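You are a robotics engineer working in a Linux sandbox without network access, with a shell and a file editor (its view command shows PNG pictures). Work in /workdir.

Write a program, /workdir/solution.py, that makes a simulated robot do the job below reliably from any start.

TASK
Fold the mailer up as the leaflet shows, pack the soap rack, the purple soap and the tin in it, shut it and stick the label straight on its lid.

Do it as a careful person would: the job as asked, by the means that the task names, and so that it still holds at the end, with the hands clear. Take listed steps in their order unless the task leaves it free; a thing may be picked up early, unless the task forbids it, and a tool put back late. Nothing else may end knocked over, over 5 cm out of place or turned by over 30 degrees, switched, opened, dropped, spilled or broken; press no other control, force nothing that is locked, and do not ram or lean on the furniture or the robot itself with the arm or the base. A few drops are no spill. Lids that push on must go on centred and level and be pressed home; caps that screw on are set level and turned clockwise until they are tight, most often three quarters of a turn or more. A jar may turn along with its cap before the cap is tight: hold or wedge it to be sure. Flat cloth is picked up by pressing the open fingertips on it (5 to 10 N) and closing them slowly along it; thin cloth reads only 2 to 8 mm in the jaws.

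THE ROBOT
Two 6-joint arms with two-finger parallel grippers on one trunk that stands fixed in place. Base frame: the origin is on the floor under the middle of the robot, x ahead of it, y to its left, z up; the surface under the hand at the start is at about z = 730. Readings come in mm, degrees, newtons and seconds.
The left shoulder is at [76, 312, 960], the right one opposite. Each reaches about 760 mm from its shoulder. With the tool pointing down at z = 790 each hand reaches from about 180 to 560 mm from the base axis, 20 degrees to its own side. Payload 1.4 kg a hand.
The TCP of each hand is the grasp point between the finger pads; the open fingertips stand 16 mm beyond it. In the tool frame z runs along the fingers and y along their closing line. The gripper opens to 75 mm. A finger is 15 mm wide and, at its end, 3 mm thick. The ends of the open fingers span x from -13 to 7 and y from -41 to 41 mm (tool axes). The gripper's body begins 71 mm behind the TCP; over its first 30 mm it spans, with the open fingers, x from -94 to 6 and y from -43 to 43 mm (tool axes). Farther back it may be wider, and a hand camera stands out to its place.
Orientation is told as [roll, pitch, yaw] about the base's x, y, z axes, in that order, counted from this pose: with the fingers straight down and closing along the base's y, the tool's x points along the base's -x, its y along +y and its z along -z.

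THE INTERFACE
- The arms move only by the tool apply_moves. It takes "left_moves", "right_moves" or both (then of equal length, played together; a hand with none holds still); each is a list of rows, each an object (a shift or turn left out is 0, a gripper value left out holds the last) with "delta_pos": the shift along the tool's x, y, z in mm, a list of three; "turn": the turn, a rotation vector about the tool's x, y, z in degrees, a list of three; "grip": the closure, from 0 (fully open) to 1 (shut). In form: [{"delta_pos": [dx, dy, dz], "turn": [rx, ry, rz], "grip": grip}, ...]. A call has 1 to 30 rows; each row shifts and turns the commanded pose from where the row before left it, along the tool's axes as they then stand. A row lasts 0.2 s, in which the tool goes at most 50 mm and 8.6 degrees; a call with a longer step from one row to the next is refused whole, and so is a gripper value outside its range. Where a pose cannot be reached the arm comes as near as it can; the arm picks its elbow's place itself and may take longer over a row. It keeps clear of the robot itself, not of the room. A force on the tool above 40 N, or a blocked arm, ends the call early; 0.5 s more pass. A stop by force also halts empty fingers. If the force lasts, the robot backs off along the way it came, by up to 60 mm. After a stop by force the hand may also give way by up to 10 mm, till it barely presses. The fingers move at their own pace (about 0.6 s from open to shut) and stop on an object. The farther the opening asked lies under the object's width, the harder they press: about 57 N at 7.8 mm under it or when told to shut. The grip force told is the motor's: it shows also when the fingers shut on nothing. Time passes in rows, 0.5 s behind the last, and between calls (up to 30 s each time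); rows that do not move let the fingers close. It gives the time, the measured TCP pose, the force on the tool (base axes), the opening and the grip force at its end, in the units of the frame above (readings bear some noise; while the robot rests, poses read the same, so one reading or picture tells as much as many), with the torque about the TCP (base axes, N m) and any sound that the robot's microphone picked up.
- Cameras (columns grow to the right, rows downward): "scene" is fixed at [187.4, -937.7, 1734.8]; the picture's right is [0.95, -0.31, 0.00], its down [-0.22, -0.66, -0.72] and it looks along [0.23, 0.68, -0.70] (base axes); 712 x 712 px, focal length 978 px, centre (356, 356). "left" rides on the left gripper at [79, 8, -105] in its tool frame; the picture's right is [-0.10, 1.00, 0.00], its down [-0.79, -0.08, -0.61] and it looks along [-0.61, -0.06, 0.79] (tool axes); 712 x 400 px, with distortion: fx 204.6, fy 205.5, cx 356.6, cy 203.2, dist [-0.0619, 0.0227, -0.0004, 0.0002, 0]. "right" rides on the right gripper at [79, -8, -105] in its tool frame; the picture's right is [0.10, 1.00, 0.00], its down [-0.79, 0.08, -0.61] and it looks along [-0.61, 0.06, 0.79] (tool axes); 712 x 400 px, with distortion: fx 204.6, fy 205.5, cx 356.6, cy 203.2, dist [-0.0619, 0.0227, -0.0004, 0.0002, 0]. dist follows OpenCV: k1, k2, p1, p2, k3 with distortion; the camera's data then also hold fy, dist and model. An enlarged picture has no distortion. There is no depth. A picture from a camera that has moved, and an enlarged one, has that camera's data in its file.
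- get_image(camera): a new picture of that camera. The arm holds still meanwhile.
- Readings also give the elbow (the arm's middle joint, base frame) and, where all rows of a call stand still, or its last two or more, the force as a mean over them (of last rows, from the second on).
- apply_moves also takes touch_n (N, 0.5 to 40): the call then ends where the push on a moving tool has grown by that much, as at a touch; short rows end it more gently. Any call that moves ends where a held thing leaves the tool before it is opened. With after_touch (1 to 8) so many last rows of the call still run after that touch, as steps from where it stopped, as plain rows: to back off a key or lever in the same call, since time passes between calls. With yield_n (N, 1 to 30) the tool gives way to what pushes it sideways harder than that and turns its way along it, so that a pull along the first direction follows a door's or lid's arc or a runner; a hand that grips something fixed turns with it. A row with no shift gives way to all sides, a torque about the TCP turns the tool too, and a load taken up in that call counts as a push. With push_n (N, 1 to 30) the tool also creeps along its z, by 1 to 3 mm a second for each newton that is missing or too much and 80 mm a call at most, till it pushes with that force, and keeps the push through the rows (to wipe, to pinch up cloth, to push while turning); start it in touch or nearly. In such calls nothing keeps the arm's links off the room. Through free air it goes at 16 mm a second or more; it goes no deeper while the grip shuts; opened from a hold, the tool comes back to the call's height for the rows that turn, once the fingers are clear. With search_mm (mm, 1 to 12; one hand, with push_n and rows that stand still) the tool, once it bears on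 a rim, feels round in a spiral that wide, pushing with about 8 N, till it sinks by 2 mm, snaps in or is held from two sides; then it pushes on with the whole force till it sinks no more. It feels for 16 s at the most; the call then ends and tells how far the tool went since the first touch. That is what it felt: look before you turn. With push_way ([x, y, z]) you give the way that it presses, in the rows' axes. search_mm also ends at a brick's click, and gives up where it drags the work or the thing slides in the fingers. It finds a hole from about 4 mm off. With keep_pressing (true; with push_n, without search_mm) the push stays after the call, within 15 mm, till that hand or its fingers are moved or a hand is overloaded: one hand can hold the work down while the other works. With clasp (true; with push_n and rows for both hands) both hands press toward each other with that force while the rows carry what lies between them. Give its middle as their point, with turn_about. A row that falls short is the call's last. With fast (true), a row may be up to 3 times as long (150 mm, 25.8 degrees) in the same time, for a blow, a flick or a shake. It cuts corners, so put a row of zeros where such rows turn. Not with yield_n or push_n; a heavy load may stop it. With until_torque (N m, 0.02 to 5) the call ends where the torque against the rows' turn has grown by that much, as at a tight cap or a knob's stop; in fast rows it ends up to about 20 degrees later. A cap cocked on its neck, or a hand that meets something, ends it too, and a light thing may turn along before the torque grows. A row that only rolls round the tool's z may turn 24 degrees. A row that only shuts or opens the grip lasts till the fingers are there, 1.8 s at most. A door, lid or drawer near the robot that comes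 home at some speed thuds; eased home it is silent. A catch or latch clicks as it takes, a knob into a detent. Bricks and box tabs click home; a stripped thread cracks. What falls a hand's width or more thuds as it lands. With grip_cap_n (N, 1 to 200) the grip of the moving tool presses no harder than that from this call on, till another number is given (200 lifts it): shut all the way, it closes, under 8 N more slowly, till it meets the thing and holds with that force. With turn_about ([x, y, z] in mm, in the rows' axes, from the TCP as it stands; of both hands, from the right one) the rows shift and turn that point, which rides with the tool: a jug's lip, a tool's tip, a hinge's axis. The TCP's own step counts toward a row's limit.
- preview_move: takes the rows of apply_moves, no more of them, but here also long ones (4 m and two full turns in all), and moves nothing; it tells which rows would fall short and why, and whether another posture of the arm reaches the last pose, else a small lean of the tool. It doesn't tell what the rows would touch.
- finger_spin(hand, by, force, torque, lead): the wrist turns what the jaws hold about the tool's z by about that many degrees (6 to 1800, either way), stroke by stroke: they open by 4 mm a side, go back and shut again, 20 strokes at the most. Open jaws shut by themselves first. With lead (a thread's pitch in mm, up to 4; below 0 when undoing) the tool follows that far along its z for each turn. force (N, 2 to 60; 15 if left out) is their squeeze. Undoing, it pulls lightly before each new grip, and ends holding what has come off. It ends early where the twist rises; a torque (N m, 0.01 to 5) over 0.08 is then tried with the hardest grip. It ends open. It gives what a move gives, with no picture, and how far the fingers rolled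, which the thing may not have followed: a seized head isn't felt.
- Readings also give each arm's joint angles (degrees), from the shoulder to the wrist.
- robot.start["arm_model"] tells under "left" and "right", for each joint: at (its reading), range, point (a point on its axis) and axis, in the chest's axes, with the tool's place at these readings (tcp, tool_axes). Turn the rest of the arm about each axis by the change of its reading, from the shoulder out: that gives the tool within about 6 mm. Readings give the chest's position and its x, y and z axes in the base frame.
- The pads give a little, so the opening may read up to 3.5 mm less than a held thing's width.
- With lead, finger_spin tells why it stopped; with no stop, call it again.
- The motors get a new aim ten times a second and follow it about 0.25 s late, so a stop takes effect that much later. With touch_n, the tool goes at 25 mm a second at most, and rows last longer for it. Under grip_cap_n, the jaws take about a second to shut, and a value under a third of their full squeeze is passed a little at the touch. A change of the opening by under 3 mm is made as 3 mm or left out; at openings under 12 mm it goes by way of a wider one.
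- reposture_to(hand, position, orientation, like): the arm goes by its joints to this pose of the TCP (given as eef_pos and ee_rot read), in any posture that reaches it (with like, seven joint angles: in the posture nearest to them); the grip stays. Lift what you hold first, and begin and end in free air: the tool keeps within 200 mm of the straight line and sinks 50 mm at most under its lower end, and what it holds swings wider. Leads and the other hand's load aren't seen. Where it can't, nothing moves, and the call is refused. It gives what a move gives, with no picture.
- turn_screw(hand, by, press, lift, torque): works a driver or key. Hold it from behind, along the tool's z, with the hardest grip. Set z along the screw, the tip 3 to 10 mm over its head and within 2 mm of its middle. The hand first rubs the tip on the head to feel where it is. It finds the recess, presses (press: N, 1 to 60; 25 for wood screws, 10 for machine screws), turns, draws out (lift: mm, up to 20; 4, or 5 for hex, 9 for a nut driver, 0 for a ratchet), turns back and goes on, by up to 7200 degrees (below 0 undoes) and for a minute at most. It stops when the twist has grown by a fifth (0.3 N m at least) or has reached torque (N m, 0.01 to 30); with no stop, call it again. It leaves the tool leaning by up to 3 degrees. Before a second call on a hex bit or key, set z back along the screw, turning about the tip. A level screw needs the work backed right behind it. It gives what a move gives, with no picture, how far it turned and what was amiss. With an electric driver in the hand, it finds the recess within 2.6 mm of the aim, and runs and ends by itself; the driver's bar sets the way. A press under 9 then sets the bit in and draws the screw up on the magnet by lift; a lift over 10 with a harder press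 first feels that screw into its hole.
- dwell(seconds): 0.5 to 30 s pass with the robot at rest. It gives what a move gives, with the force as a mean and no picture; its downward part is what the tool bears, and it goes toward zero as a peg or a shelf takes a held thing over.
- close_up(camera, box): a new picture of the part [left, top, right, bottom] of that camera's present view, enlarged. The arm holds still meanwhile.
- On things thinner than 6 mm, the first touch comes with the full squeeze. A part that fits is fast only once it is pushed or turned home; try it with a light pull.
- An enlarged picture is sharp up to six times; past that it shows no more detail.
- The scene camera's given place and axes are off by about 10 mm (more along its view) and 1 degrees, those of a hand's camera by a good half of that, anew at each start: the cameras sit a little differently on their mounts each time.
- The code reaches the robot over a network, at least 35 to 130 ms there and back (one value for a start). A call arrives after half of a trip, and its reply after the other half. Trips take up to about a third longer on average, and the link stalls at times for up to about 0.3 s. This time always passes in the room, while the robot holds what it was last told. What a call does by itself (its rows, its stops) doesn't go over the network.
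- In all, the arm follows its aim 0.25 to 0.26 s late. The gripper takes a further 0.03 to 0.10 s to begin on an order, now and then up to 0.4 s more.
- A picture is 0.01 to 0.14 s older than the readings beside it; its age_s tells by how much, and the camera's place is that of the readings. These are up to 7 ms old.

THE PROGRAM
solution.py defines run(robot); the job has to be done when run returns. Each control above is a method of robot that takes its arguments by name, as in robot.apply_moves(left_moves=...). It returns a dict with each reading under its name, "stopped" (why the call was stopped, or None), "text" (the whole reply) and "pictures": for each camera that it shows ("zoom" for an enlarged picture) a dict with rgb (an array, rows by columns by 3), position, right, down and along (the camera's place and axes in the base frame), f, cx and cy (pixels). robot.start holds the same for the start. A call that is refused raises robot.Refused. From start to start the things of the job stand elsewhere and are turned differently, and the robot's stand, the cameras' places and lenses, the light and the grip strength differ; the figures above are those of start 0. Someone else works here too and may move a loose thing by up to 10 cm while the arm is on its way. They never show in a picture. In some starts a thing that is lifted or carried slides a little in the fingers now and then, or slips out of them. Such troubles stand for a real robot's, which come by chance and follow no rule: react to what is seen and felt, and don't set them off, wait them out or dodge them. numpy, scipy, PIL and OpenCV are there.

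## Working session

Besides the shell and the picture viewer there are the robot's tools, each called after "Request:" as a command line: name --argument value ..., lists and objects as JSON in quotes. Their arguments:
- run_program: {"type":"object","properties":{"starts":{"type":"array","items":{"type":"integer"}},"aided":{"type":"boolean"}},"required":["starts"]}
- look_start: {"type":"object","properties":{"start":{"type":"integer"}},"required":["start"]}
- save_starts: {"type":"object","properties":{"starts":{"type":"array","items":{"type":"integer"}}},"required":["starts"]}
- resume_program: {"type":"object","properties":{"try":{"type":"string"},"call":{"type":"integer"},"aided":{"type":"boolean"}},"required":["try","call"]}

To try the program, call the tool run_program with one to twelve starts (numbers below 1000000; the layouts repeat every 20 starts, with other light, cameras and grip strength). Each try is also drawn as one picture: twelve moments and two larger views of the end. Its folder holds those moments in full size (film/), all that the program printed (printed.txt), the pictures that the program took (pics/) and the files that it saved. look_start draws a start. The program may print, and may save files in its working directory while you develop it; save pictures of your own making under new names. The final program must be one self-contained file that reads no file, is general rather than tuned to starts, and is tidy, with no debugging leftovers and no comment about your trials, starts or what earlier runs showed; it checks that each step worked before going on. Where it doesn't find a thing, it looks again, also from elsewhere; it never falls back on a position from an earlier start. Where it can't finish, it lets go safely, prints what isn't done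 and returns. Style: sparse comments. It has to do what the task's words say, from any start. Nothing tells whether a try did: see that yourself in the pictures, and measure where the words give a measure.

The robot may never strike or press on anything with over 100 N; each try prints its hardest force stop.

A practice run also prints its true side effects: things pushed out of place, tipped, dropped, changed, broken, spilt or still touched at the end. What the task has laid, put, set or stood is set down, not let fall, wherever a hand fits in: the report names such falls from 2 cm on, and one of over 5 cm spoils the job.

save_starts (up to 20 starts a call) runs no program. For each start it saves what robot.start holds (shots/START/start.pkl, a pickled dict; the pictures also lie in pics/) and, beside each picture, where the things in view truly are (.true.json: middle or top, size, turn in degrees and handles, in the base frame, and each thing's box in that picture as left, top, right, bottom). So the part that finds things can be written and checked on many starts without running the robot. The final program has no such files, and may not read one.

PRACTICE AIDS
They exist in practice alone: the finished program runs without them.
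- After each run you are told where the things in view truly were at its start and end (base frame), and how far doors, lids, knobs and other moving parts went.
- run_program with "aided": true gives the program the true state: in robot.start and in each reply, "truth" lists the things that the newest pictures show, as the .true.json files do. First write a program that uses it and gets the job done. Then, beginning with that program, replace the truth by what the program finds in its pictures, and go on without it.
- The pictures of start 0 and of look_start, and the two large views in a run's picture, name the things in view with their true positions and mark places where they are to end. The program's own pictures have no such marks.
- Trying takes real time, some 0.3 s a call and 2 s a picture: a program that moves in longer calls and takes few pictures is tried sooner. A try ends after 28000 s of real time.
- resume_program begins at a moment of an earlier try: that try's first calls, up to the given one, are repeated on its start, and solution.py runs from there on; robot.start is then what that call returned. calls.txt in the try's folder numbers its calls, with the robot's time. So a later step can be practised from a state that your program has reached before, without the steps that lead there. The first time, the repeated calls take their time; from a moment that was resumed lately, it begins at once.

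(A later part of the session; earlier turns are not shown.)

```bash
cd /workdir; ls dev; cat mk.sh; cat dev/base.py dev/kin.py
```

```text
base.py
box.py
cal.pkl
col.py
com.py
e1.py
e10.py
e11.py
e12.py
e13.py
e14.py
e15.py
e16.py
e2.py
e3.py
e4.py
e5.py
e6.py
e7.py
e8.py
e9.py
eng.py
geo.py
kin.py
ld.py
poses.npy
rect.py
t.py
vis0.py
#!/bin/bash
cd /workdir/dev; cat base.py kin.py vis0.py eng.py box.py com.py $1.py > ../solution.py
import numpy as np, cv2, json, pickle, time
from scipy.spatial.transform import Rotation as Rot
R0=np.diag([-1.,1,-1])
def rv(v): return Rot.from_rotvec(np.asarray(v,float),degrees=True).as_matrix()
def logr(R): return Rot.from_matrix(R).as_rotvec(degrees=True)
def Rof(rpy): return Rot.from_euler('xyz',rpy,degrees=True).as_matrix()@R0
def rpy(R): return Rot.from_matrix(R@R0).as_euler('xyz',degrees=True)
class Bot:
    def __init__(s,robot):
        s.r=robot; s.last=robot.start
        s.cmd={h:s.read(h) for h in('left','right')}
    def read(s,h): return np.array(s.last[h+'_eef_pos'],float),Rof(s.last[h+'_ee_rot'])
    def rows(s,h,way,step=40,turn=8):
        p,R=s.cmd[h]; out=[]
        for w in way:
            p1,R1=np.array(w[0],float),w[1]
            v=logr(R.T@R1); n=max(1,int(np.ceil(max(np.linalg.norm(p1-p)/step,np.linalg.norm(v)/turn))))
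            d=(p1-p)/n
            for i in range(n):
                row={'delta_pos':(R.T@d).tolist(),'turn':(v/n).tolist()}
                if len(w)>2: row['grip']=w[2]
                out.append(row); p=p+d; R=R@rv(v/n)
        s.cmd[h]=(p,R); return out
    def go(s,h,way,step=40,turn=8,**k):
        rows=s.rows(h,way,step,turn)
        for i in range(0,len(rows),30):
            s.last=s.r.apply_moves(**{h+'_moves':rows[i:i+30]},**k)
            if s.last['stopped']: print('STOP',s.last['stopped']); break
        p,R=s.read(h); pc,Rc=s.cmd[h]
        print(h,'cmd',pc.round(1),'off',(p-pc).round(1),logr(R@Rc.T).round(1),'F',s.last[h+'_ft_force'],'q',s.last[h+'_joint angles'])
        return s.last
SIDE={'left':1,'right':-1}
LIM=np.array([[-148,173],[-88,118],[2,175],[-88,88],[2,178],[-118,118]],float)
FORE,KINK=np.hypot(245,60),np.degrees(np.arctan2(60,245))
W45,W5T,TOFF=74.1,166.2,44.0
def fk(h,q,frames=False):
    s=SIDE[h]; R=rv([0,0,-s*q[0]]); p=np.array([60.,300*s,960]); F=[(p,R[:,2]*-s)]
    p=p+R@[20,0,0]; F.append((p,R[:,1])); R=R@rv([0,q[1],0])
    p=p+R@[0,0,264]; F.append((p,R[:,1])); R=R@rv([0,q[2],0])
    p=p+R@[-60,0,245]; F.append((p,R[:,1])); R=R@rv([0,q[3],0])
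    p=p+R@[0,0,W45]; F.append((p,-s*R[:,0])); R=R@rv([-s*(q[4]-90),0,0])
    F.append((p,-s*R[:,2])); R=R@rv([0,0,-s*q[5]])
    p=p+R@[TOFF,0,W5T]
    return (p,R,F) if frames else (p,R)
def ik(h,p,R):
    s=SIDE[h]; w=p-R@[TOFF,0,W5T]-[60,300*s,960]
    psi=np.degrees(np.arctan2(w[1],w[0])); M=rv([0,0,-psi])@R; z=M[:,2]
    b=np.degrees(np.arctan2(z[0],z[2]))%360; a5=np.degrees(np.arcsin(np.clip(-z[1],-1,1)))
    N=(rv([0,b,0])@rv([a5,0,0])).T@M; a6=np.degrees(np.arctan2(N[1,0],N[0,0]))
    r=np.hypot(w[0],w[1])-20-W45*np.sin(np.radians(b)); u=w[2]-W45*np.cos(np.radians(b)); d=np.hypot(r,u)
    c=(d*d-264**2-FORE**2)/(2*264*FORE); e=np.arccos(np.clip(c,-1,1))
    q2=np.degrees(np.arctan2(r,u)-np.arctan2(FORE*np.sin(e),264+FORE*np.cos(e))); q3=np.degrees(e)+KINK
    q=np.array([-s*psi,q2,q3,b-q2-q3,90-s*a5,-s*a6])
    margin=min((q-LIM[:,0]).min(),(LIM[:,1]-q).min(),264+FORE-d)
    return q,margin
def grav(h,q):
    p,R,F=fk(h,q,True); o=[f[0] for f in F]
    M=[(1,1.24,(o[1]+o[2])/2),(2,.85,(o[2]+o[3])/2),(3,.46,o[3]*.3+o[4]*.7),(4,.35,o[4]+R[:,2]*20),(5,.55,p+R@[-40,0,-95])]
    return np.array([sum(np.cross(c-o[j],[0,0,-9.81*m])@F[j][1] for k,m,c in M if k>=j)/1000 for j in range(6)])
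def jac(h,q):
    p,R,F=fk(h,q,True)
    return np.array([np.r_[np.cross(a,p-o)/1000,a] for o,a in F]).T
```

```bash
cd /workdir; cat dev/eng.py dev/box.py dev/com.py
```

```text
STIFF=np.array([80,80,80,10,10,10.])
class Arm:
    def __init__(s,h,st):
        s.h=h; s.off=np.zeros(6); s.sag=np.array([0,.06,.12,.6,.4,0]); s.dir=np.zeros(6); s.grip=0.
        s.update(st); s.sync()
    def update(s,st):
        s.read=(np.array(st[s.h+'_eef_pos'],float),Rof(st[s.h+'_ee_rot'])); s.q=ik(s.h,*s.read)[0]
        s.width=st[s.h+'_width']; s.force=np.array(st[s.h+'_ft_force'])
    @property
    def pose(s): return fk(s.h,s.q+s.off+s.sag*grav(s.h,s.q))
    def motor(s,p,R):
        q,m=ik(s.h,p,R); return q-s.off-s.sag*grav(s.h,q),m
    def rows(s,path):
        prev=s.aim; out=[]; warned=False
        for p,R,grip,F in path:
            q,m=s.motor(p,R); g=grav(s.h,q); J=jac(s.h,q)
            q=q+np.degrees((J[:3].T@F+J[3:].T@np.cross(R[:,2]*.016,F))/STIFF)+s.bias
            s.dir=np.clip(s.dir+(q-prev)/.06,-1,1); prev=q
            qc=q+s.dir*np.array([.25,.155*abs(g[1]),.95,.95,.75,.77])-np.array([0,.013,.1,0,.7,0])*g
            qc=np.clip(qc,LIM[:,0]+.3,LIM[:,1]-.3); qc[2]=max(qc[2],KINK+5)
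            if m<0 and not warned: warned=True; print('UNREACH',s.h,p.round(),q.round(),round(m,1))
            pc,Rc=fk(s.h,qc); p0,R0_=s.cmd; d=R0_.T@(pc-p0); v=logr(R0_.T@Rc)
            k=min(1,49/max(np.linalg.norm(d),1e-9),8.5/max(np.linalg.norm(v),1e-9)); d*=k; v*=k
            out.append({'delta_pos':d.tolist(),'turn':v.tolist(),'grip':float(grip)}); s.cmd=(p0+R0_@d,R0_@rv(v))
            s.goal=(p,R); s.grip=grip; s.push=F
        s.aim=prev
        return out
    def path(s,way,step=25,turn=6):
        p,R=s.goal; g=s.grip; F=s.push; out=[]
        for w in way:
            p1,R1=np.array(w[0],float),w[1]; g=w[2] if len(w)>2 else g; F1=np.array(w[3],float) if len(w)>3 else np.zeros(3)
            v=logr(R.T@R1); n=max(1,int(np.ceil(max(np.linalg.norm(p1-p)/step,np.linalg.norm(v)/turn,np.linalg.norm(F1-F)/4)-1e-6)))
            out+=[(p+(p1-p)*i/n,R@rv(v*i/n),g,F+(F1-F)*i/n) for i in range(1,n+1)]; p,R,F=p1,R1,F1
        return out
    def sync(s):
        s.cmd=s.read; s.goal=s.pose; s.aim=s.q.copy(); s.bias=np.zeros(6); s.push=np.zeros(3); s.dir=np.zeros(6)
class Rig:
    def __init__(s,robot):
        s.r=robot; s.last=robot.start; s.arm={h:Arm(h,robot.start) for h in SIDE}; s.log=[]
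    def go(s,step=25,turn=6,hold=2,opts={},**ways):
        P={h:s.arm[h].path(w,step,turn) for h,w in ways.items()}; n=max(map(len,P.values()))+hold
        rows={h:s.arm[h].rows(p+[p[-1]]*(n-len(p))) for h,p in P.items()}
        for i in range(0,n,30):
            s.last=s.r.apply_moves(**{h+'_moves':r[i:i+30] for h,r in rows.items()},**opts)
            for a in s.arm.values(): a.update(s.last)
            s.log.append({h:(a.cmd,a.read,a.force,s.last[h+'_torque']) for h,a in s.arm.items()})
            if s.last['stopped']:
                print('STOP',s.last['stopped'])
                for a in s.arm.values(): a.sync()
                break
        return s.last
    def say(s,tag='',hs=SIDE):
        t=''
        for h in hs:
            a=s.arm[h]; t+=' %s err%s F%s'%(h[0],(a.pose[0]-a.goal[0]).round(0).astype(int).tolist(),a.force.round().astype(int).tolist())
        T=s.last.get('truth',[]); ab=lambda n:''.join(w[0] for w in n.split()[1:]).upper()
        m=[x for x in T if x['name']=='mailer']
        print(tag,t.replace(', ',','),*([m[0]['centre'],m[0]['yaw']+90,m[0]['tilt']] if m else []),' '.join('%s%.0f'%(ab(x['name']),x['now']) for x in T if 'now' in x and abs(x['now'])>.6),s.last.get('sound',''))
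def tool(yaw=0,lean=0,toward=0):
    a=np.radians(toward); return rv(np.array([np.sin(a),-np.cos(a),0])*lean)@rv([0,0,yaw])@R0
def _panels():
    sym=lambda h:[*h,*[(x,-y) for x,y in h[::-1]]]
    P={'base':(None,None,None,sym([(-45.5,83.2),(45.5,83.2)])),
       'FW':('base',(-45.5,0),(0,1),sym([(-114.3,80),(-45.5,80)])),
       'BW':('base',(45.5,0),(0,-1),sym([(45.5,80),(114.5,80)])),
       'L':('BW',(114.5,0),(0,-1),sym([(114.5,72),(202.5,72)])),
       'TF':('L',(202.5,0),(0,-1),sym([(202.5,67.3),(244,67.3),(252,65.6),(259,61),(264,54),(265.7,45.3)]))}
    ear=[(49.3,80),(49.3,116.5),(53.5,120.8),(97,120.8),(112,95),(112.6,80)]
    for n,s in (('L',1),('R',-1)):
        for k,par,y,poly in (('FE','FW',80,[(-x,y) for x,y in ear]),('BE','BW',80,ear),
            ('OW','base',83.2,[(-47,83.2),(-47,152.3),(47,152.3),(47,83.2)]),
            ('WT',n+'OW',152.3,[(-42.8,152.3),(-42.8,159),(42.8,159),(42.8,152.3)]),
            ('IW',n+'WT',159,[(-42.8,159),(-40,225),(-10,225),(-8,228.5),(8,228.5),(10,225),(40,225),(42.8,159)]),
            ('LW','L',72,[(117.7,72),(119,84),(122.3,93),(127,102),(138.6,116.5),(154.5,131.3),(175,131.3),(195.5,72)])):
            P[n+k]=(par,(0,s*y),(s,0),[(a,s*b) for a,b in poly])
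    return P
PANELS=_panels()
def frames(ang,R=np.eye(3),p=np.zeros(3)):
    F={}
    for n,(par,o,ax,_) in PANELS.items():
        if par is None: F[n]=(R,p+R[:,2]*1.4); continue
        Rp,pp=F[par]; M=rv(np.array([*ax,0.])*ang.get(n,0)); o=np.array([*o,0.])
        F[n]=(Rp@M,pp+Rp@(o-M@o))
    return F
def at(F,n,x,y,z=0): return F[n][1]+F[n][0]@np.array([x,y,z],float)
FSEC=np.array([(15.5,-4,2.2),(5,-14.5,4.5),(-12,-31,8),(-22,-41,12),(-31,-50,15.5),(-44,-70,21.5),(-51,-95,25),(-66,-95,27)])[::-1]
FINGER=np.array([(x,s*np.interp(z,FSEC[:,0],FSEC[:,2]),z-16) for z in np.arange(15.5,-66,-1.5) for s in (-1,1)
    for x in np.linspace(np.interp(z,FSEC[:,0],FSEC[:,1]),7.5,6)])
def against(F,n,x,y,R,side=-1,also=()):
    """Fingertip point at which the closed fingers just touch face `side` of panel n, tip over (x, y)."""
    Rn=F[n][0]; Q=FINGER@R.T@Rn+[x,y,0]; ins=np.zeros(len(Q),bool)
    for k in (n,*also):
        poly=np.array(PANELS[k][3],'f4'); ins|=[cv2.pointPolygonTest(poly,(float(a),float(b)),False)>=0 for a,b in Q[:,:2]]
    return at(F,n,x,y,side*(1.4+max(0,(-side*Q[ins,2]).max(initial=0))))
def setup(robot):
    g=Rig(robot); L,Rr=g.arm['left'],g.arm['right']
    L.off=np.array([-0.28,-0.5,0.08,-0.31,-0.18,0.04]); Rr.off=np.array([0.55,-1.09,0.51,-1.26,1.86,0.91])
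    for a in (L,Rr):
        a.grip=round(1-a.width/75,2)
        if robot.start['clock']>1:
            g.last=robot.reposture_to(hand=a.h,position=a.read[0].tolist(),orientation=rpy(a.read[1]).tolist()); a.update(g.last)
        a.sync()
    def B(x,y,z):
        m=g.last['truth'][0]; return np.array([*m['centre'][:2],730])+rv([0,0,m['yaw']+90])@[x,y,z]
    return g,L,Rr,B
def tip(P,R,F=(0,0,0),gr=1): return (np.asarray(P,float)-R[:,2]*16,R,gr,F)
def drag(g,B,x):
    T=tool(0,8,0); a,b=B(62,185,0),B(62,-185,0)
    g.go(left=[tip(a+[0,0,80],T),tip(a+[0,0,15],T)],right=[tip(b+[0,0,80],T),tip(b+[0,0,15],T)])
    g.go(step=4,left=[tip(a,T)],right=[tip(b,T)])
    a[0]=b[0]=x+45
    g.go(step=10,left=[tip(a,T)],right=[tip(b,T)]); g.say('drag')
    g.go(left=[tip(a+[5,0,50],T)],right=[tip(b+[5,0,50],T)])
def ang(g,n): return ([x['now'] for x in g.last['truth'] if x['name']=='mailer '+n]+[np.nan])[0]
def pose(g):
    m=g.last['truth'][0]; return rv([0,0,m['yaw']+90]),np.array([*m['centre'][:2],730.])
def up(z): return np.array([0,0,z],float)
```

```bash
cd /workdir; cat dev/e15.py dev/e16.py dev/ld.py dev/col.py dev/vis0.py
```

```text
def run(robot):
    g,L,Rr,B=setup(robot)
    Ry,O=pose(g); TR=Ry@tool(90); TL=Ry@rv([0,-12,0])@tool(0,62,-90)
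    W=B(157,-104,0); G=B(152,108,55)
    g.go(step=8,right=[(W+up(30),TR,0)],left=[(G+[0,75,30],TL,0)])
    g.go(step=4,right=[(W+up(15),TR,0,(0,0,-2))])
    g.go(hold=7,opts=dict(grip_cap_n=8),right=[(W+up(15),TR,1,(0,0,-2))]); print(Rr.width)
    piv=B(-40,225,0)
    def lifted(a,gr=1): M=rv(Ry@[-.48*a,-.877*a,0]); return (piv+M@(W+up(15)-piv),M@TR,gr)
    g.go(step=8,right=[lifted(a) for a in (4,8,12,15)],left=[(G+[0,70,0],TL,0)]); g.say('lift')
    g.go(step=10,left=[(G,TL,0)]); g.say('in')
    g.go(hold=4,left=[(G,TL,1)]); g.say('pinch'); print(L.width)
    g.go(hold=3,right=[lifted(15,0)]); g.say('open')
    robot.get_image(camera='scene')
    TP=Ry@tool(85,40,5); P=B(-15,0,3)
    g.go(right=[(lifted(15)[0]+up(30),TR,0),tip(P+up(70),TP)])
    P=B(-15,0,3)
    g.go(step=6,right=[tip(P,TP),tip(P,TP,(0,0,-15))]); g.say('pin')
    Ry,O=pose(g); p,R=L.pose; b0=ang(g,'back wall'); H=B(45.5,0,1.4)
    def A(th,gr=1): M=rv(Ry@[0,b0-th,0]); return (H+M@(p-H),M@R,gr)
    a=b0
    for b in (30,45,60,45):
        g.go(step=8,turn=3,left=[A(x) for x in np.linspace(a,b,5)]); a=b; g.say(b)
    robot.get_image(camera='scene')
    g.go(step=8,turn=3,left=[A(x) for x in (40,35,30)]); g.go(hold=3,left=[A(30,0)]); g.say('rel')
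    p1,R1,_=A(30); g.go(left=[(p1+[0,70,0],R1,0)]); g.say('out')
    TL=Ry@tool(0,52,-80); Ry,O=pose(g)
    def A(th,out=0):
        F=frames({'BW':th},Ry,O); x,y=(np.interp(th,(20,45,70,90,105),v) for v in ((155,155,150,125,105),(100,100,90,70,60)))
        return tip(against(F,'BW',x,y,TL,also=('L','LLW','LBE'))+[0,out,0],TL)
    def arc(a,b): g.go(step=8,left=[A(x) for x in np.linspace(a,b,int(abs(a-b)/6)+2)])
    a=17; g.go(left=[A(a,70)]); g.go(step=8,left=[A(a)]); g.say('under')
    for b,c in ((80,35),(100,50),(125,70),(140,80)):
        arc(a,b); g.say(b); arc(b,c); a=c; g.say('  ',[])
    robot.get_image(camera='scene')
    pickle.dump(g.log,open('log.pkl','wb'))
def run(robot):
    g,L,Rr,B=setup(robot); L.grip=1
    TP=tool(105,44,20); P=B(-15,-15,3)
    g.go(right=[tip(P+up(50),TP)])
    g.go(step=6,right=[tip(P,TP),tip(P,TP,(0,0,-18))]); g.say('pin')
    Ry,O=pose(g)
    def A(th,gr=.92,top=999):
        w,be=np.interp(th,(15,45,90),(30,25,0)),np.interp(th,(15,90),(0,25))
        F=frames({'BW':th,'L':-np.clip(th-100,0,20) if top>500 else 0,'LLW':w},Ry,O); return (at(F,'LLW',162,110),F['LLW'][0]@rv([0,0,-be])@tool(0,90,-90),gr)
    def arc(a,b,gr=.92,**k): g.go(step=10,turn=4,left=[A(x,gr,**k) for x in np.linspace(a,b,int(abs(a-b)/6)+2)])
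    a=15
    for b in (90,115,130,142):
        arc(a,b); g.say(b); a=b-36; arc(b,a,top=0); g.say('  back',['left'])
        g.go(hold=4,left=[A(a,.3,0)]); g.say('  open',[])
        if b in(115,142):
            g.last=robot.dwell(seconds=20); g.say('  wait',[])
    robot.get_image(camera='scene')
    pickle.dump(g.log,open('log.pkl','wb'))
import sys
for f in ('base','kin','vis0','eng','com','col'): exec(open('/workdir/dev/%s.py'%f).read())
np.set_printoptions(suppress=True,linewidth=200,precision=1)
def chk(h,p,R,w=0):
    q,m=ik(h,p,R); S,k=spheres(h,q,w); sel=k>=2
    body=(S[sel,0]-RAD[k[sel]]).min()
    F=finger_pts(w,8)@R.T+p; pl=np.array([(x,y,z) for x in(-96,8) for y in(-43,43) for z in(-62,-85)])@R.T+p
    A=np.r_[F,pl]; over=A[:,0]>271; tz=A[over,2].min() if over.any() else 999
    s2=(k>=2)&(k!=6)&(k!=7)&(k!=8); tz2=(S[s2,2]-RAD[k[s2]]).min()
    return round(float(m),1),round(body),round(float(tz-730),1),round(tz2-730),q.round()
exec(open('/workdir/dev/box.py').read())
def hand_pts(h,p,R,w):
    q,m=ik(h,p,R); S,k=spheres(h,q,w); sel=(k>=1)&(k!=6)&(k!=7)&(k!=8)
    pl=np.array([(x,y,z) for x in np.linspace(-96,8,11) for y in np.linspace(-43,43,9) for z in(-62,-85)])
    A=np.r_[finger_pts(w,4),pl]@R.T+p
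    return np.r_[A,S[sel]],np.r_[np.zeros(len(A)),RAD[k[sel]]]
def pdist(P,poly):
    poly=np.array(poly,float); a=poly; b=np.roll(poly,-1,0); d=b-a
    t=np.clip(((P[:,None,:2]-a)*d).sum(2)/(d*d).sum(1),0,1); e=np.linalg.norm(P[:,None,:2]-a-t[...,None]*d,axis=2).min(1)
    x,y=P[:,0:1],P[:,1:2]; ins=((((a[:,1]>y)!=(b[:,1]>y))&(x<a[:,0]+(y-a[:,1])*d[:,0]/np.where(d[:,1]==0,1e-9,d[:,1]))).sum(1)%2)==1
    return ins,e
def clear(h,p,R,w,F,lim=12):
    P,r=hand_pts(h,p,R,w); out={}
    for n,(Rn,pn) in F.items():
        Q=(P-pn)@Rn; ins,e=pdist(Q,PANELS[n][3]); dz=np.abs(Q[:,2])-1.4
        d=np.where(ins,dz,np.hypot(e,np.maximum(dz,0)))-r; m=d.min()
        if ins.any():
            near=ins&(np.abs(Q[:,2])<6)
            if near.any() and Q[near,2].min()<-1.4 and Q[near,2].max()>1.4: m=min(m,-e[near&(np.abs(Q[:,2])<3)].max(initial=1.4))
        if m<lim: out[n]=round(float(m))
    return out
def draw(name,scenes,size=330,span=520,ctr=(390,-55,810)):
    rows=[]
    for F,hands in scenes:
        ims=[]
        for U in (np.array([[0,-1,0],[-1,0,0]]),np.array([[0,-1,0],[0,0,-1]]),np.array([[1,0,0],[0,0,-1]])):
            im=np.full((size,size,3),255,'u1'); pr=lambda X:(((np.array(X,float)-ctr)@U.T)*size/span+size/2).round().astype(int)
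            if U[1,2]: y=int(pr([0,0,730])[1]); cv2.line(im,(0,y),(size,y),(150,150,150))
            for (h,p,R,w) in hands:
                P,r=hand_pts(h,p,R,w); c=(255,150,150) if h=='left' else (150,150,255)
                for u,rr in zip(pr(P),r): cv2.circle(im,tuple(map(int,u)),int(rr*size/span),c,1)
            for n in F: cv2.polylines(im,[pr([at(F,n,x,y) for x,y in PANELS[n][3]])],True,(0,70,120),1)
            cv2.rectangle(im,(0,0),(size-1,size-1),(0,0,0)); ims.append(im)
        rows.append(np.hstack(ims))
    cv2.imwrite('/workdir/v/'+name+'.png',np.vstack(rows))
def rep(tag,F,*hands,lim=8):
    t=str(tag)
    for h,p,R,w in hands:
        c=chk(h,p,R,w); t+=' | %s m%.0f x%d z%.0f,%d %s'%(h[0],c[0],c[1],c[2],c[3],' '.join('%s%d'%kv for kv in clear(h,p,R,w,F,lim).items()))
    if len(hands)==2:
        hs=sorted(hands,key=lambda x:x[0]); t+=' | gap %.0f'%gap(ik(*hs[0][:3])[0],ik(*hs[1][:3])[0],hs[0][3],hs[1][3])[0]
    print(t)
def H(h,P,R,w=0): return (h,np.asarray(P,float)-R[:,2]*16,R,w)
FSEC0=[(15.5,-4,2.2),(5,-14.5,4.5),(-12,-31,8),(-22,-41,12),(-31,-50,15.5),(-44,-70,21.5),(-51,-95,25),(-66,-95,27)]
def finger_pts(w,step=4.):
    out=[]; S=np.array(FSEC0,float)[::-1]
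    for z in np.r_[np.arange(15.5,-66,-step)]:
        x0=np.interp(z,S[:,0],S[:,1]); t=np.interp(z,S[:,0],S[:,2])
        for x in np.linspace(x0,7.5,max(2,int((7.5-x0)/step)+1)):
            for y in (0,t): out+=[(x,w/2+y,z),(x,-w/2-y,z)]
        for y in np.arange(step,t,step):
            for x in (x0,7.5): out+=[(x,w/2+y,z),(x,-w/2-y,z)]
    return np.array(out)
def spheres(h,q,w=0):
    p,R,F=fk(h,q,True); o=[f[0] for f in F]; s=SIDE[h]; S=[]
    T=lambda *v:p+R@np.array(v,float)
    for t in np.linspace(0,1,8): S.append((o[1]+(o[2]-o[1])*t,0))
    f=(o[3]-o[2])/FORE; n=np.cross(f,F[2][1]); e1=rv(F[2][1]*KINK)@f; e2=np.cross(e1,F[2][1])
    for t in np.linspace(40,245,7): S.append((o[3]-e1*(245-t),1))
    S+=[(o[3]+F[3][1]*k*15,2) for k in (-1,1)]
    n=F[4][1]*s
    S+=[(o[4]+n*k,3) for k in (50,75)]+[((o[4]+o[3])/2+n*45,4)]
    S+=[(T(-44,0,z),5) for z in (-100,-125,-150,-175)]
    S+=[(T(x,y,-74),6) for x in (-82,-44,-5) for y in (-30,0,30)]
    S+=[(T(x,y*(w/2+12),-56),6) for x in (-82,-55,-30,-5) for y in (-1,1)]
    S+=[(T(x,y*(w/2+6),z),7) for x,z in((-40,-35),(-20,-35),(0,-35),(-22,-18),(0,-18)) for y in (-1,1)]
    S+=[(T(x,y*w/2,z),8) for x,z in((-10,-3),(2,-3),(1,10)) for y in (-1,1)]
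    S+=[(T(87,8*s,-122),9)]+[(T(x,4*s,-123),10) for x in (5,25,45,65)]
    return np.array([x[0] for x in S]),np.array([x[1] for x in S])
RAD=np.array([35,33,33,33,25,30,14,10,6,15,6.])
def gap(ql,qr,wl=0,wr=0,rad=None):
    rad=RAD if rad is None else rad
    A,a=spheres('left',ql,wl); B,b=spheres('right',qr,wr)
    D=np.linalg.norm(A[:,None]-B[None],axis=2)-rad[a][:,None]-rad[b][None]; i,j=np.unravel_index(D.argmin(),D.shape)
    return D[i,j],a[i],b[j]
from scipy.optimize import least_squares
from scipy.ndimage import map_coordinates
HALF=[(-114.3,10.5),(-114.3,80),(-112.6,80),(-112,95),(-97,120.8),(-53.5,120.8),(-49.3,116.5),(-49.3,80),(-47,84),(-47,151.8),(-42.8,151.8),(-40,225),(-10,225),(-8,228.5),(8,228.5),(10,225),(40,225),(42.8,151.8),(47,151.8),(47,84),(49.3,80),(49.3,116.5),(53.5,120.8),(97,120.8),(112,95),(112.6,80),(114.5,80),(114.5,72),(117.7,72),(119,84),(122.3,93),(127,102),(138.6,116.5),(154.5,131.3),(175,131.3),(195.5,72),(203,72),(203,67.3),(244,67.3),(252,65.6),(259,61),(264,54),(265.7,45.3)]
OUT=np.array(HALF+[(x,-y) for x,y in HALF[::-1]],float)
def outline(step=5):
    P=[];N=[]
    for a,b in zip(OUT,np.roll(OUT,-1,0)):
        L=np.linalg.norm(b-a)
        if L<7.5 or (abs(a[0]+114.3)<.1 and a[1]*b[1]<0): continue
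        t=(b-a)/L; n=max(1,int((L-4)/step))
        for s in (np.arange(n)+.5)/n*(L-4)+2:
            p=a+t*s
            if 46<abs(p[0])<50 and abs(p[1])<124: continue
            P.append(p); N.append([-t[1],t[0]])
    return np.array(P),np.array(N)
class Cam:
    def __init__(s,c):
        s.c=c; s.p=np.array(c['position'],float); M=np.array([c['right'],c['down'],c['along']],float).T
        u,_,v=np.linalg.svd(M); s.R=u@v; s.rgb=c['rgb']
    def proj(s,W,p=None,R=None):
        c=s.c; d=(W-(s.p if p is None else p))@(s.R if R is None else R); z=np.maximum(d[...,2],1e-3); x=d[...,0]/z; y=d[...,1]/z
        if 'dist' in c:
            k1,k2,p1,p2,k3=c['dist']; r=x*x+y*y; g=1+r*(k1+r*(k2+r*k3))
            x,y=x*g+2*p1*x*y+p2*(r+2*x*x),y*g+p1*(r+2*y*y)+2*p2*x*y
        return np.stack([c['cx']+c['f']*x-.5,c['cy']+c.get('fy',c['f'])*y-.5],-1)
def tan(rgb):
    f=cv2.GaussianBlur(rgb.astype('f4'),(0,0),.7)
    return np.log((f[...,0]+8)/(f[...,2]+8)),f.mean(2)
def edges(cam,F,uv,nrm,rng):
    t,g=F; s=np.arange(-rng-2,rng+2.01,.5); S=uv[:,None]+nrm[:,None]*s[None,:,None]
    v=map_coordinates(t,[S[...,1],S[...,0]],order=1,cval=np.nan); lum=map_coordinates(g,[S[...,1],S[...,0]],order=1,cval=0)
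    d=np.nan_to_num(v[:,:-4]-v[:,4:]); sc=s[2:-2]
    i=np.argmax((d*(1-.3*np.abs(sc)/rng))[:,1:-1],1)+1; k=np.arange(len(uv))
    a,b,c=d[k,i-1],d[k,i],d[k,i+1]; off=sc[i]+.25*np.clip((a-c)/np.minimum(a-2*b+c,-1e-6),-2,2)
    ok=(b>.08)&(lum[k,np.minimum(i+8,len(s)-1)]>.35*lum[k,np.maximum(i-4,0)])
    return off,ok
def fitcam(cam,P,zs=(30,16,8,4,3,2)):
    X,N=outline(); c,s=np.cos(P[2]),np.sin(P[2]); M=np.array([[c,s,0],[-s,c,0]])
    W=X@M+[P[0],P[1],732.7]; NW=N@M; F=tan(cam.rgb); x=np.zeros(6)
    pose=lambda x:(cam.p+x[:3],rv(x[3:])@cam.R)
    for rng in zs:
        p,R=pose(x); W[:,2]=np.where(((p-W)*NW).sum(1)>0,730.3,732.7)
        uv=cam.proj(W,p,R); T=cam.proj(W+np.cross(NW,[0,0,1]),p,R)-uv; n=np.c_[T[:,1],-T[:,0]]; n/=np.linalg.norm(n,axis=1)[:,None]
        n*=np.sign(((cam.proj(W+NW,p,R)-uv)*n).sum(1))[:,None]
        off,ok=edges(cam,F,uv,n,rng); tg=uv+n*off[:,None]
        r=least_squares(lambda x:np.r_[((cam.proj(W[ok],*pose(x))-tg[ok])*n[ok]).sum(1),x[:3]/10,x[3:]/3],x,loss='cauchy',f_scale=rng/5); x=r.x
    return pose(x),r.fun[:-6],cam.proj(W,*pose(x)),ok
```

View /workdir/start0/pics/000_scene.png

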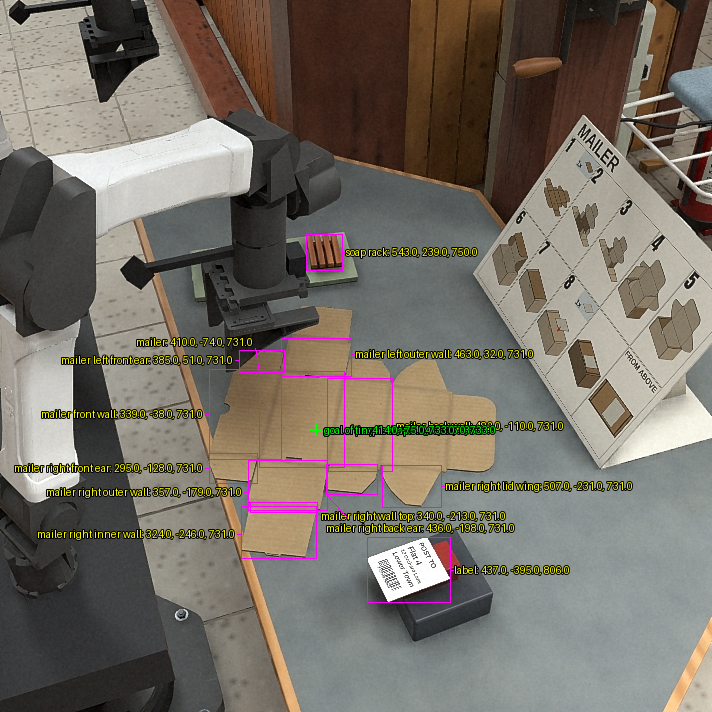

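```bash
cd /workdir; ls runs; ls runs/002_start0/pics runs/020_start1 runs/020_start1/pics; cat shots/1/pics/000_scene.true.json | head -c 3500
```

```text
002_start0
003_start1
004_start1
004_start12
004_start19
005_start1
006_start1
007_start1
008_start1
009_start1
010_start1
011_start1
012_start1
013_start1
014_start1
015_start1
016_start1
017_start1
018_start1
019_start1
020_start1
runs/002_start0/pics:
000_left.json
000_left.png
000_right.json
000_right.png
000_scene.json
000_scene.png
002_scene.json
002_scene.png
003_zoom.json
003_zoom.png
004_zoom.json
004_zoom.png
005_zoom.json
005_zoom.png
006_zoom.json
006_zoom.png
007_zoom.json
007_zoom.png
008_zoom.json
008_zoom.png
009_zoom.json
009_zoom.png
010_zoom.json
010_zoom.png
011_zoom.json
011_zoom.png
012_zoom.json
012_zoom.png
013_zoom.json
013_zoom.png

runs/020_start1:
calls.txt
film
film.png
log.pkl
pics
printed.txt
solution.py

runs/020_start1/pics:
051_scene.json
051_scene.png
{"time_s": 0.0, "things": [{"name": "mailer", "centre": [452.0, -55.0, 731.0], "size": [166.0, 91.0, 3.0], "yaw": -89.0, "tilt": 0, "foot_top_z": [730.0, 733.0], "box": [340, 376, 426, 477]}, {"name": "soap rack", "centre": [564.0, 272.0, 750.0], "size": [76.0, 50.0, 16.0], "yaw": -83.0, "tilt": 0, "foot_top_z": [742.0, 758.0], "box": [203, 584, 261, 654]}, {"name": "mailer inside", "top": [456.0, -55.0, 733.0], "size": [122.0, 64.0], "yaw": -89.0}, {"name": "purple soap", "centre": [397.0, 243.0, 750.0], "size": [68.0, 46.0, 17.0], "yaw": -76.0, "tilt": 0, "foot_top_z": [742.0, 759.0], "box": [365, 592, 411, 657]}, {"name": "tin", "centre": [480.0, 258.0, 750.0], "size": [50.0, 50.0, 17.0], "yaw": -90.0, "tilt": 0, "foot_top_z": [742.0, 759.0], "box": [287, 598, 333, 646]}, {"name": "label", "centre": [453.0, -390.0, 806.0], "size": [60.0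, 75.0, 0.0], "yaw": -90.0, "tilt": 0, "foot_top_z": [805.0, 806.0], "box": [396, 224, 444, 252]}, {"name": "mailer right front ear", "centre": [375.0, -157.0, 731.0], "handles": [[379.0, -170.0, 731.0]], "moves": "turns", "axis": [-1.0, -0.02, 0.0], "pivot": [373.0, -137.0, 731.0], "now": -0.0, "shut_open": [90.0, 0.0], "box": [427, 367, 472, 393]}, {"name": "mailer front wall", "centre": [372.0, -57.0, 731.0], "moves": "turns", "axis": [-0.02, 1.0, 0.0], "pivot": [406.0, -56.0, 731.0], "now": -0.0, "shut_open": [90.0, 0.0], "box": [410, 386, 473, 484]}, {"name": "mailer right outer wall", "centre": [454.0, -173.0, 731.0], "moves": "turns", "axis": [-1.0, -0.02, 0.0], "pivot": [453.0, -139.0, 731.0], "now": -0.0, "shut_open": [90.0, 0.0], "box": [363, 344, 432, 385]}, {"name": "mailer right wall top", "centre": [455.0, -211.0, 731.0], "moves": "turns", "axis": [-1.0, -0.02, 0.0], "pivot": [455.0, -208.0, 731.0], "now": -0.0, "shut_open": [90.0, 0.0], "box": [373, 341, 429, 351]}, {"name": "mailer left front ear", "centre": [371.0, 43.0, 731.0], "handles": [[375.0, 56.0, 731.0]], "moves": "turns", "axis": [1.0, 0.02, 0.0], "pivot": [369.0, 23.0, 731.0], "now": -0.0, "shut_open": [90.0, 0.0], "box": [409, 475, 462, 508]}, {"name": "mailer right inner wall", "centre": [456.0, -248.0, 731.0], "handles": [[456.0, -275.0, 731.0]], "moves": "turns", "axis": [-1.0, -0.02, 0.0], "pivot": [455.0, -214.0, 731.0], "now": -0.0, "shut_open": [90.0, 0.0], "box": [374, 313, 432, 348]}, {"name": "mailer right back ear", "centre": [532.0, -154.0, 731.0], "handles": [[529.0, -167.0, 731.0]], "moves": "turns", "axis": [-1.0, -0.02, 0.0], "pivot": [534.0, -134.0, 731.0], "now": 0.0, "shut_open": [90.0, 0.0], "box": [318, 354, 365, 378]}, {"name": "mailer back wall", "centre": [532.0, -54.0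, 731.0], "moves": "turns", "axis": [0.02, -1.0, 0.0], "pivot": [497.0, -54.0, 731.0], "now": -0.0, "shut_open": [90.0, 0.0], "box": [290, 372, 363, 466]}, {"name": "mailer left outer wall", "centre": [449.0, 63.0, 731.0], "moves": "turns", "axis": [1.0, 0.02, 0.0], "pivot": [450.0, 28.0, 731.0], "now": -0.0, "shut_open": [90.0, 0.0], "box": [329, 466, 410, 522]}, {"name": "mailer left wall top", "centre": [449.0, 100.0, 731.0], "moves": "turns", "axis": [1.0, 0.02, 0.0], "pivot": [449.0, 97.0, 731.0], "now": 0.0, "shut_open": [90.0, 0.0], "box": [331, 510, 400, 525]}]}
```

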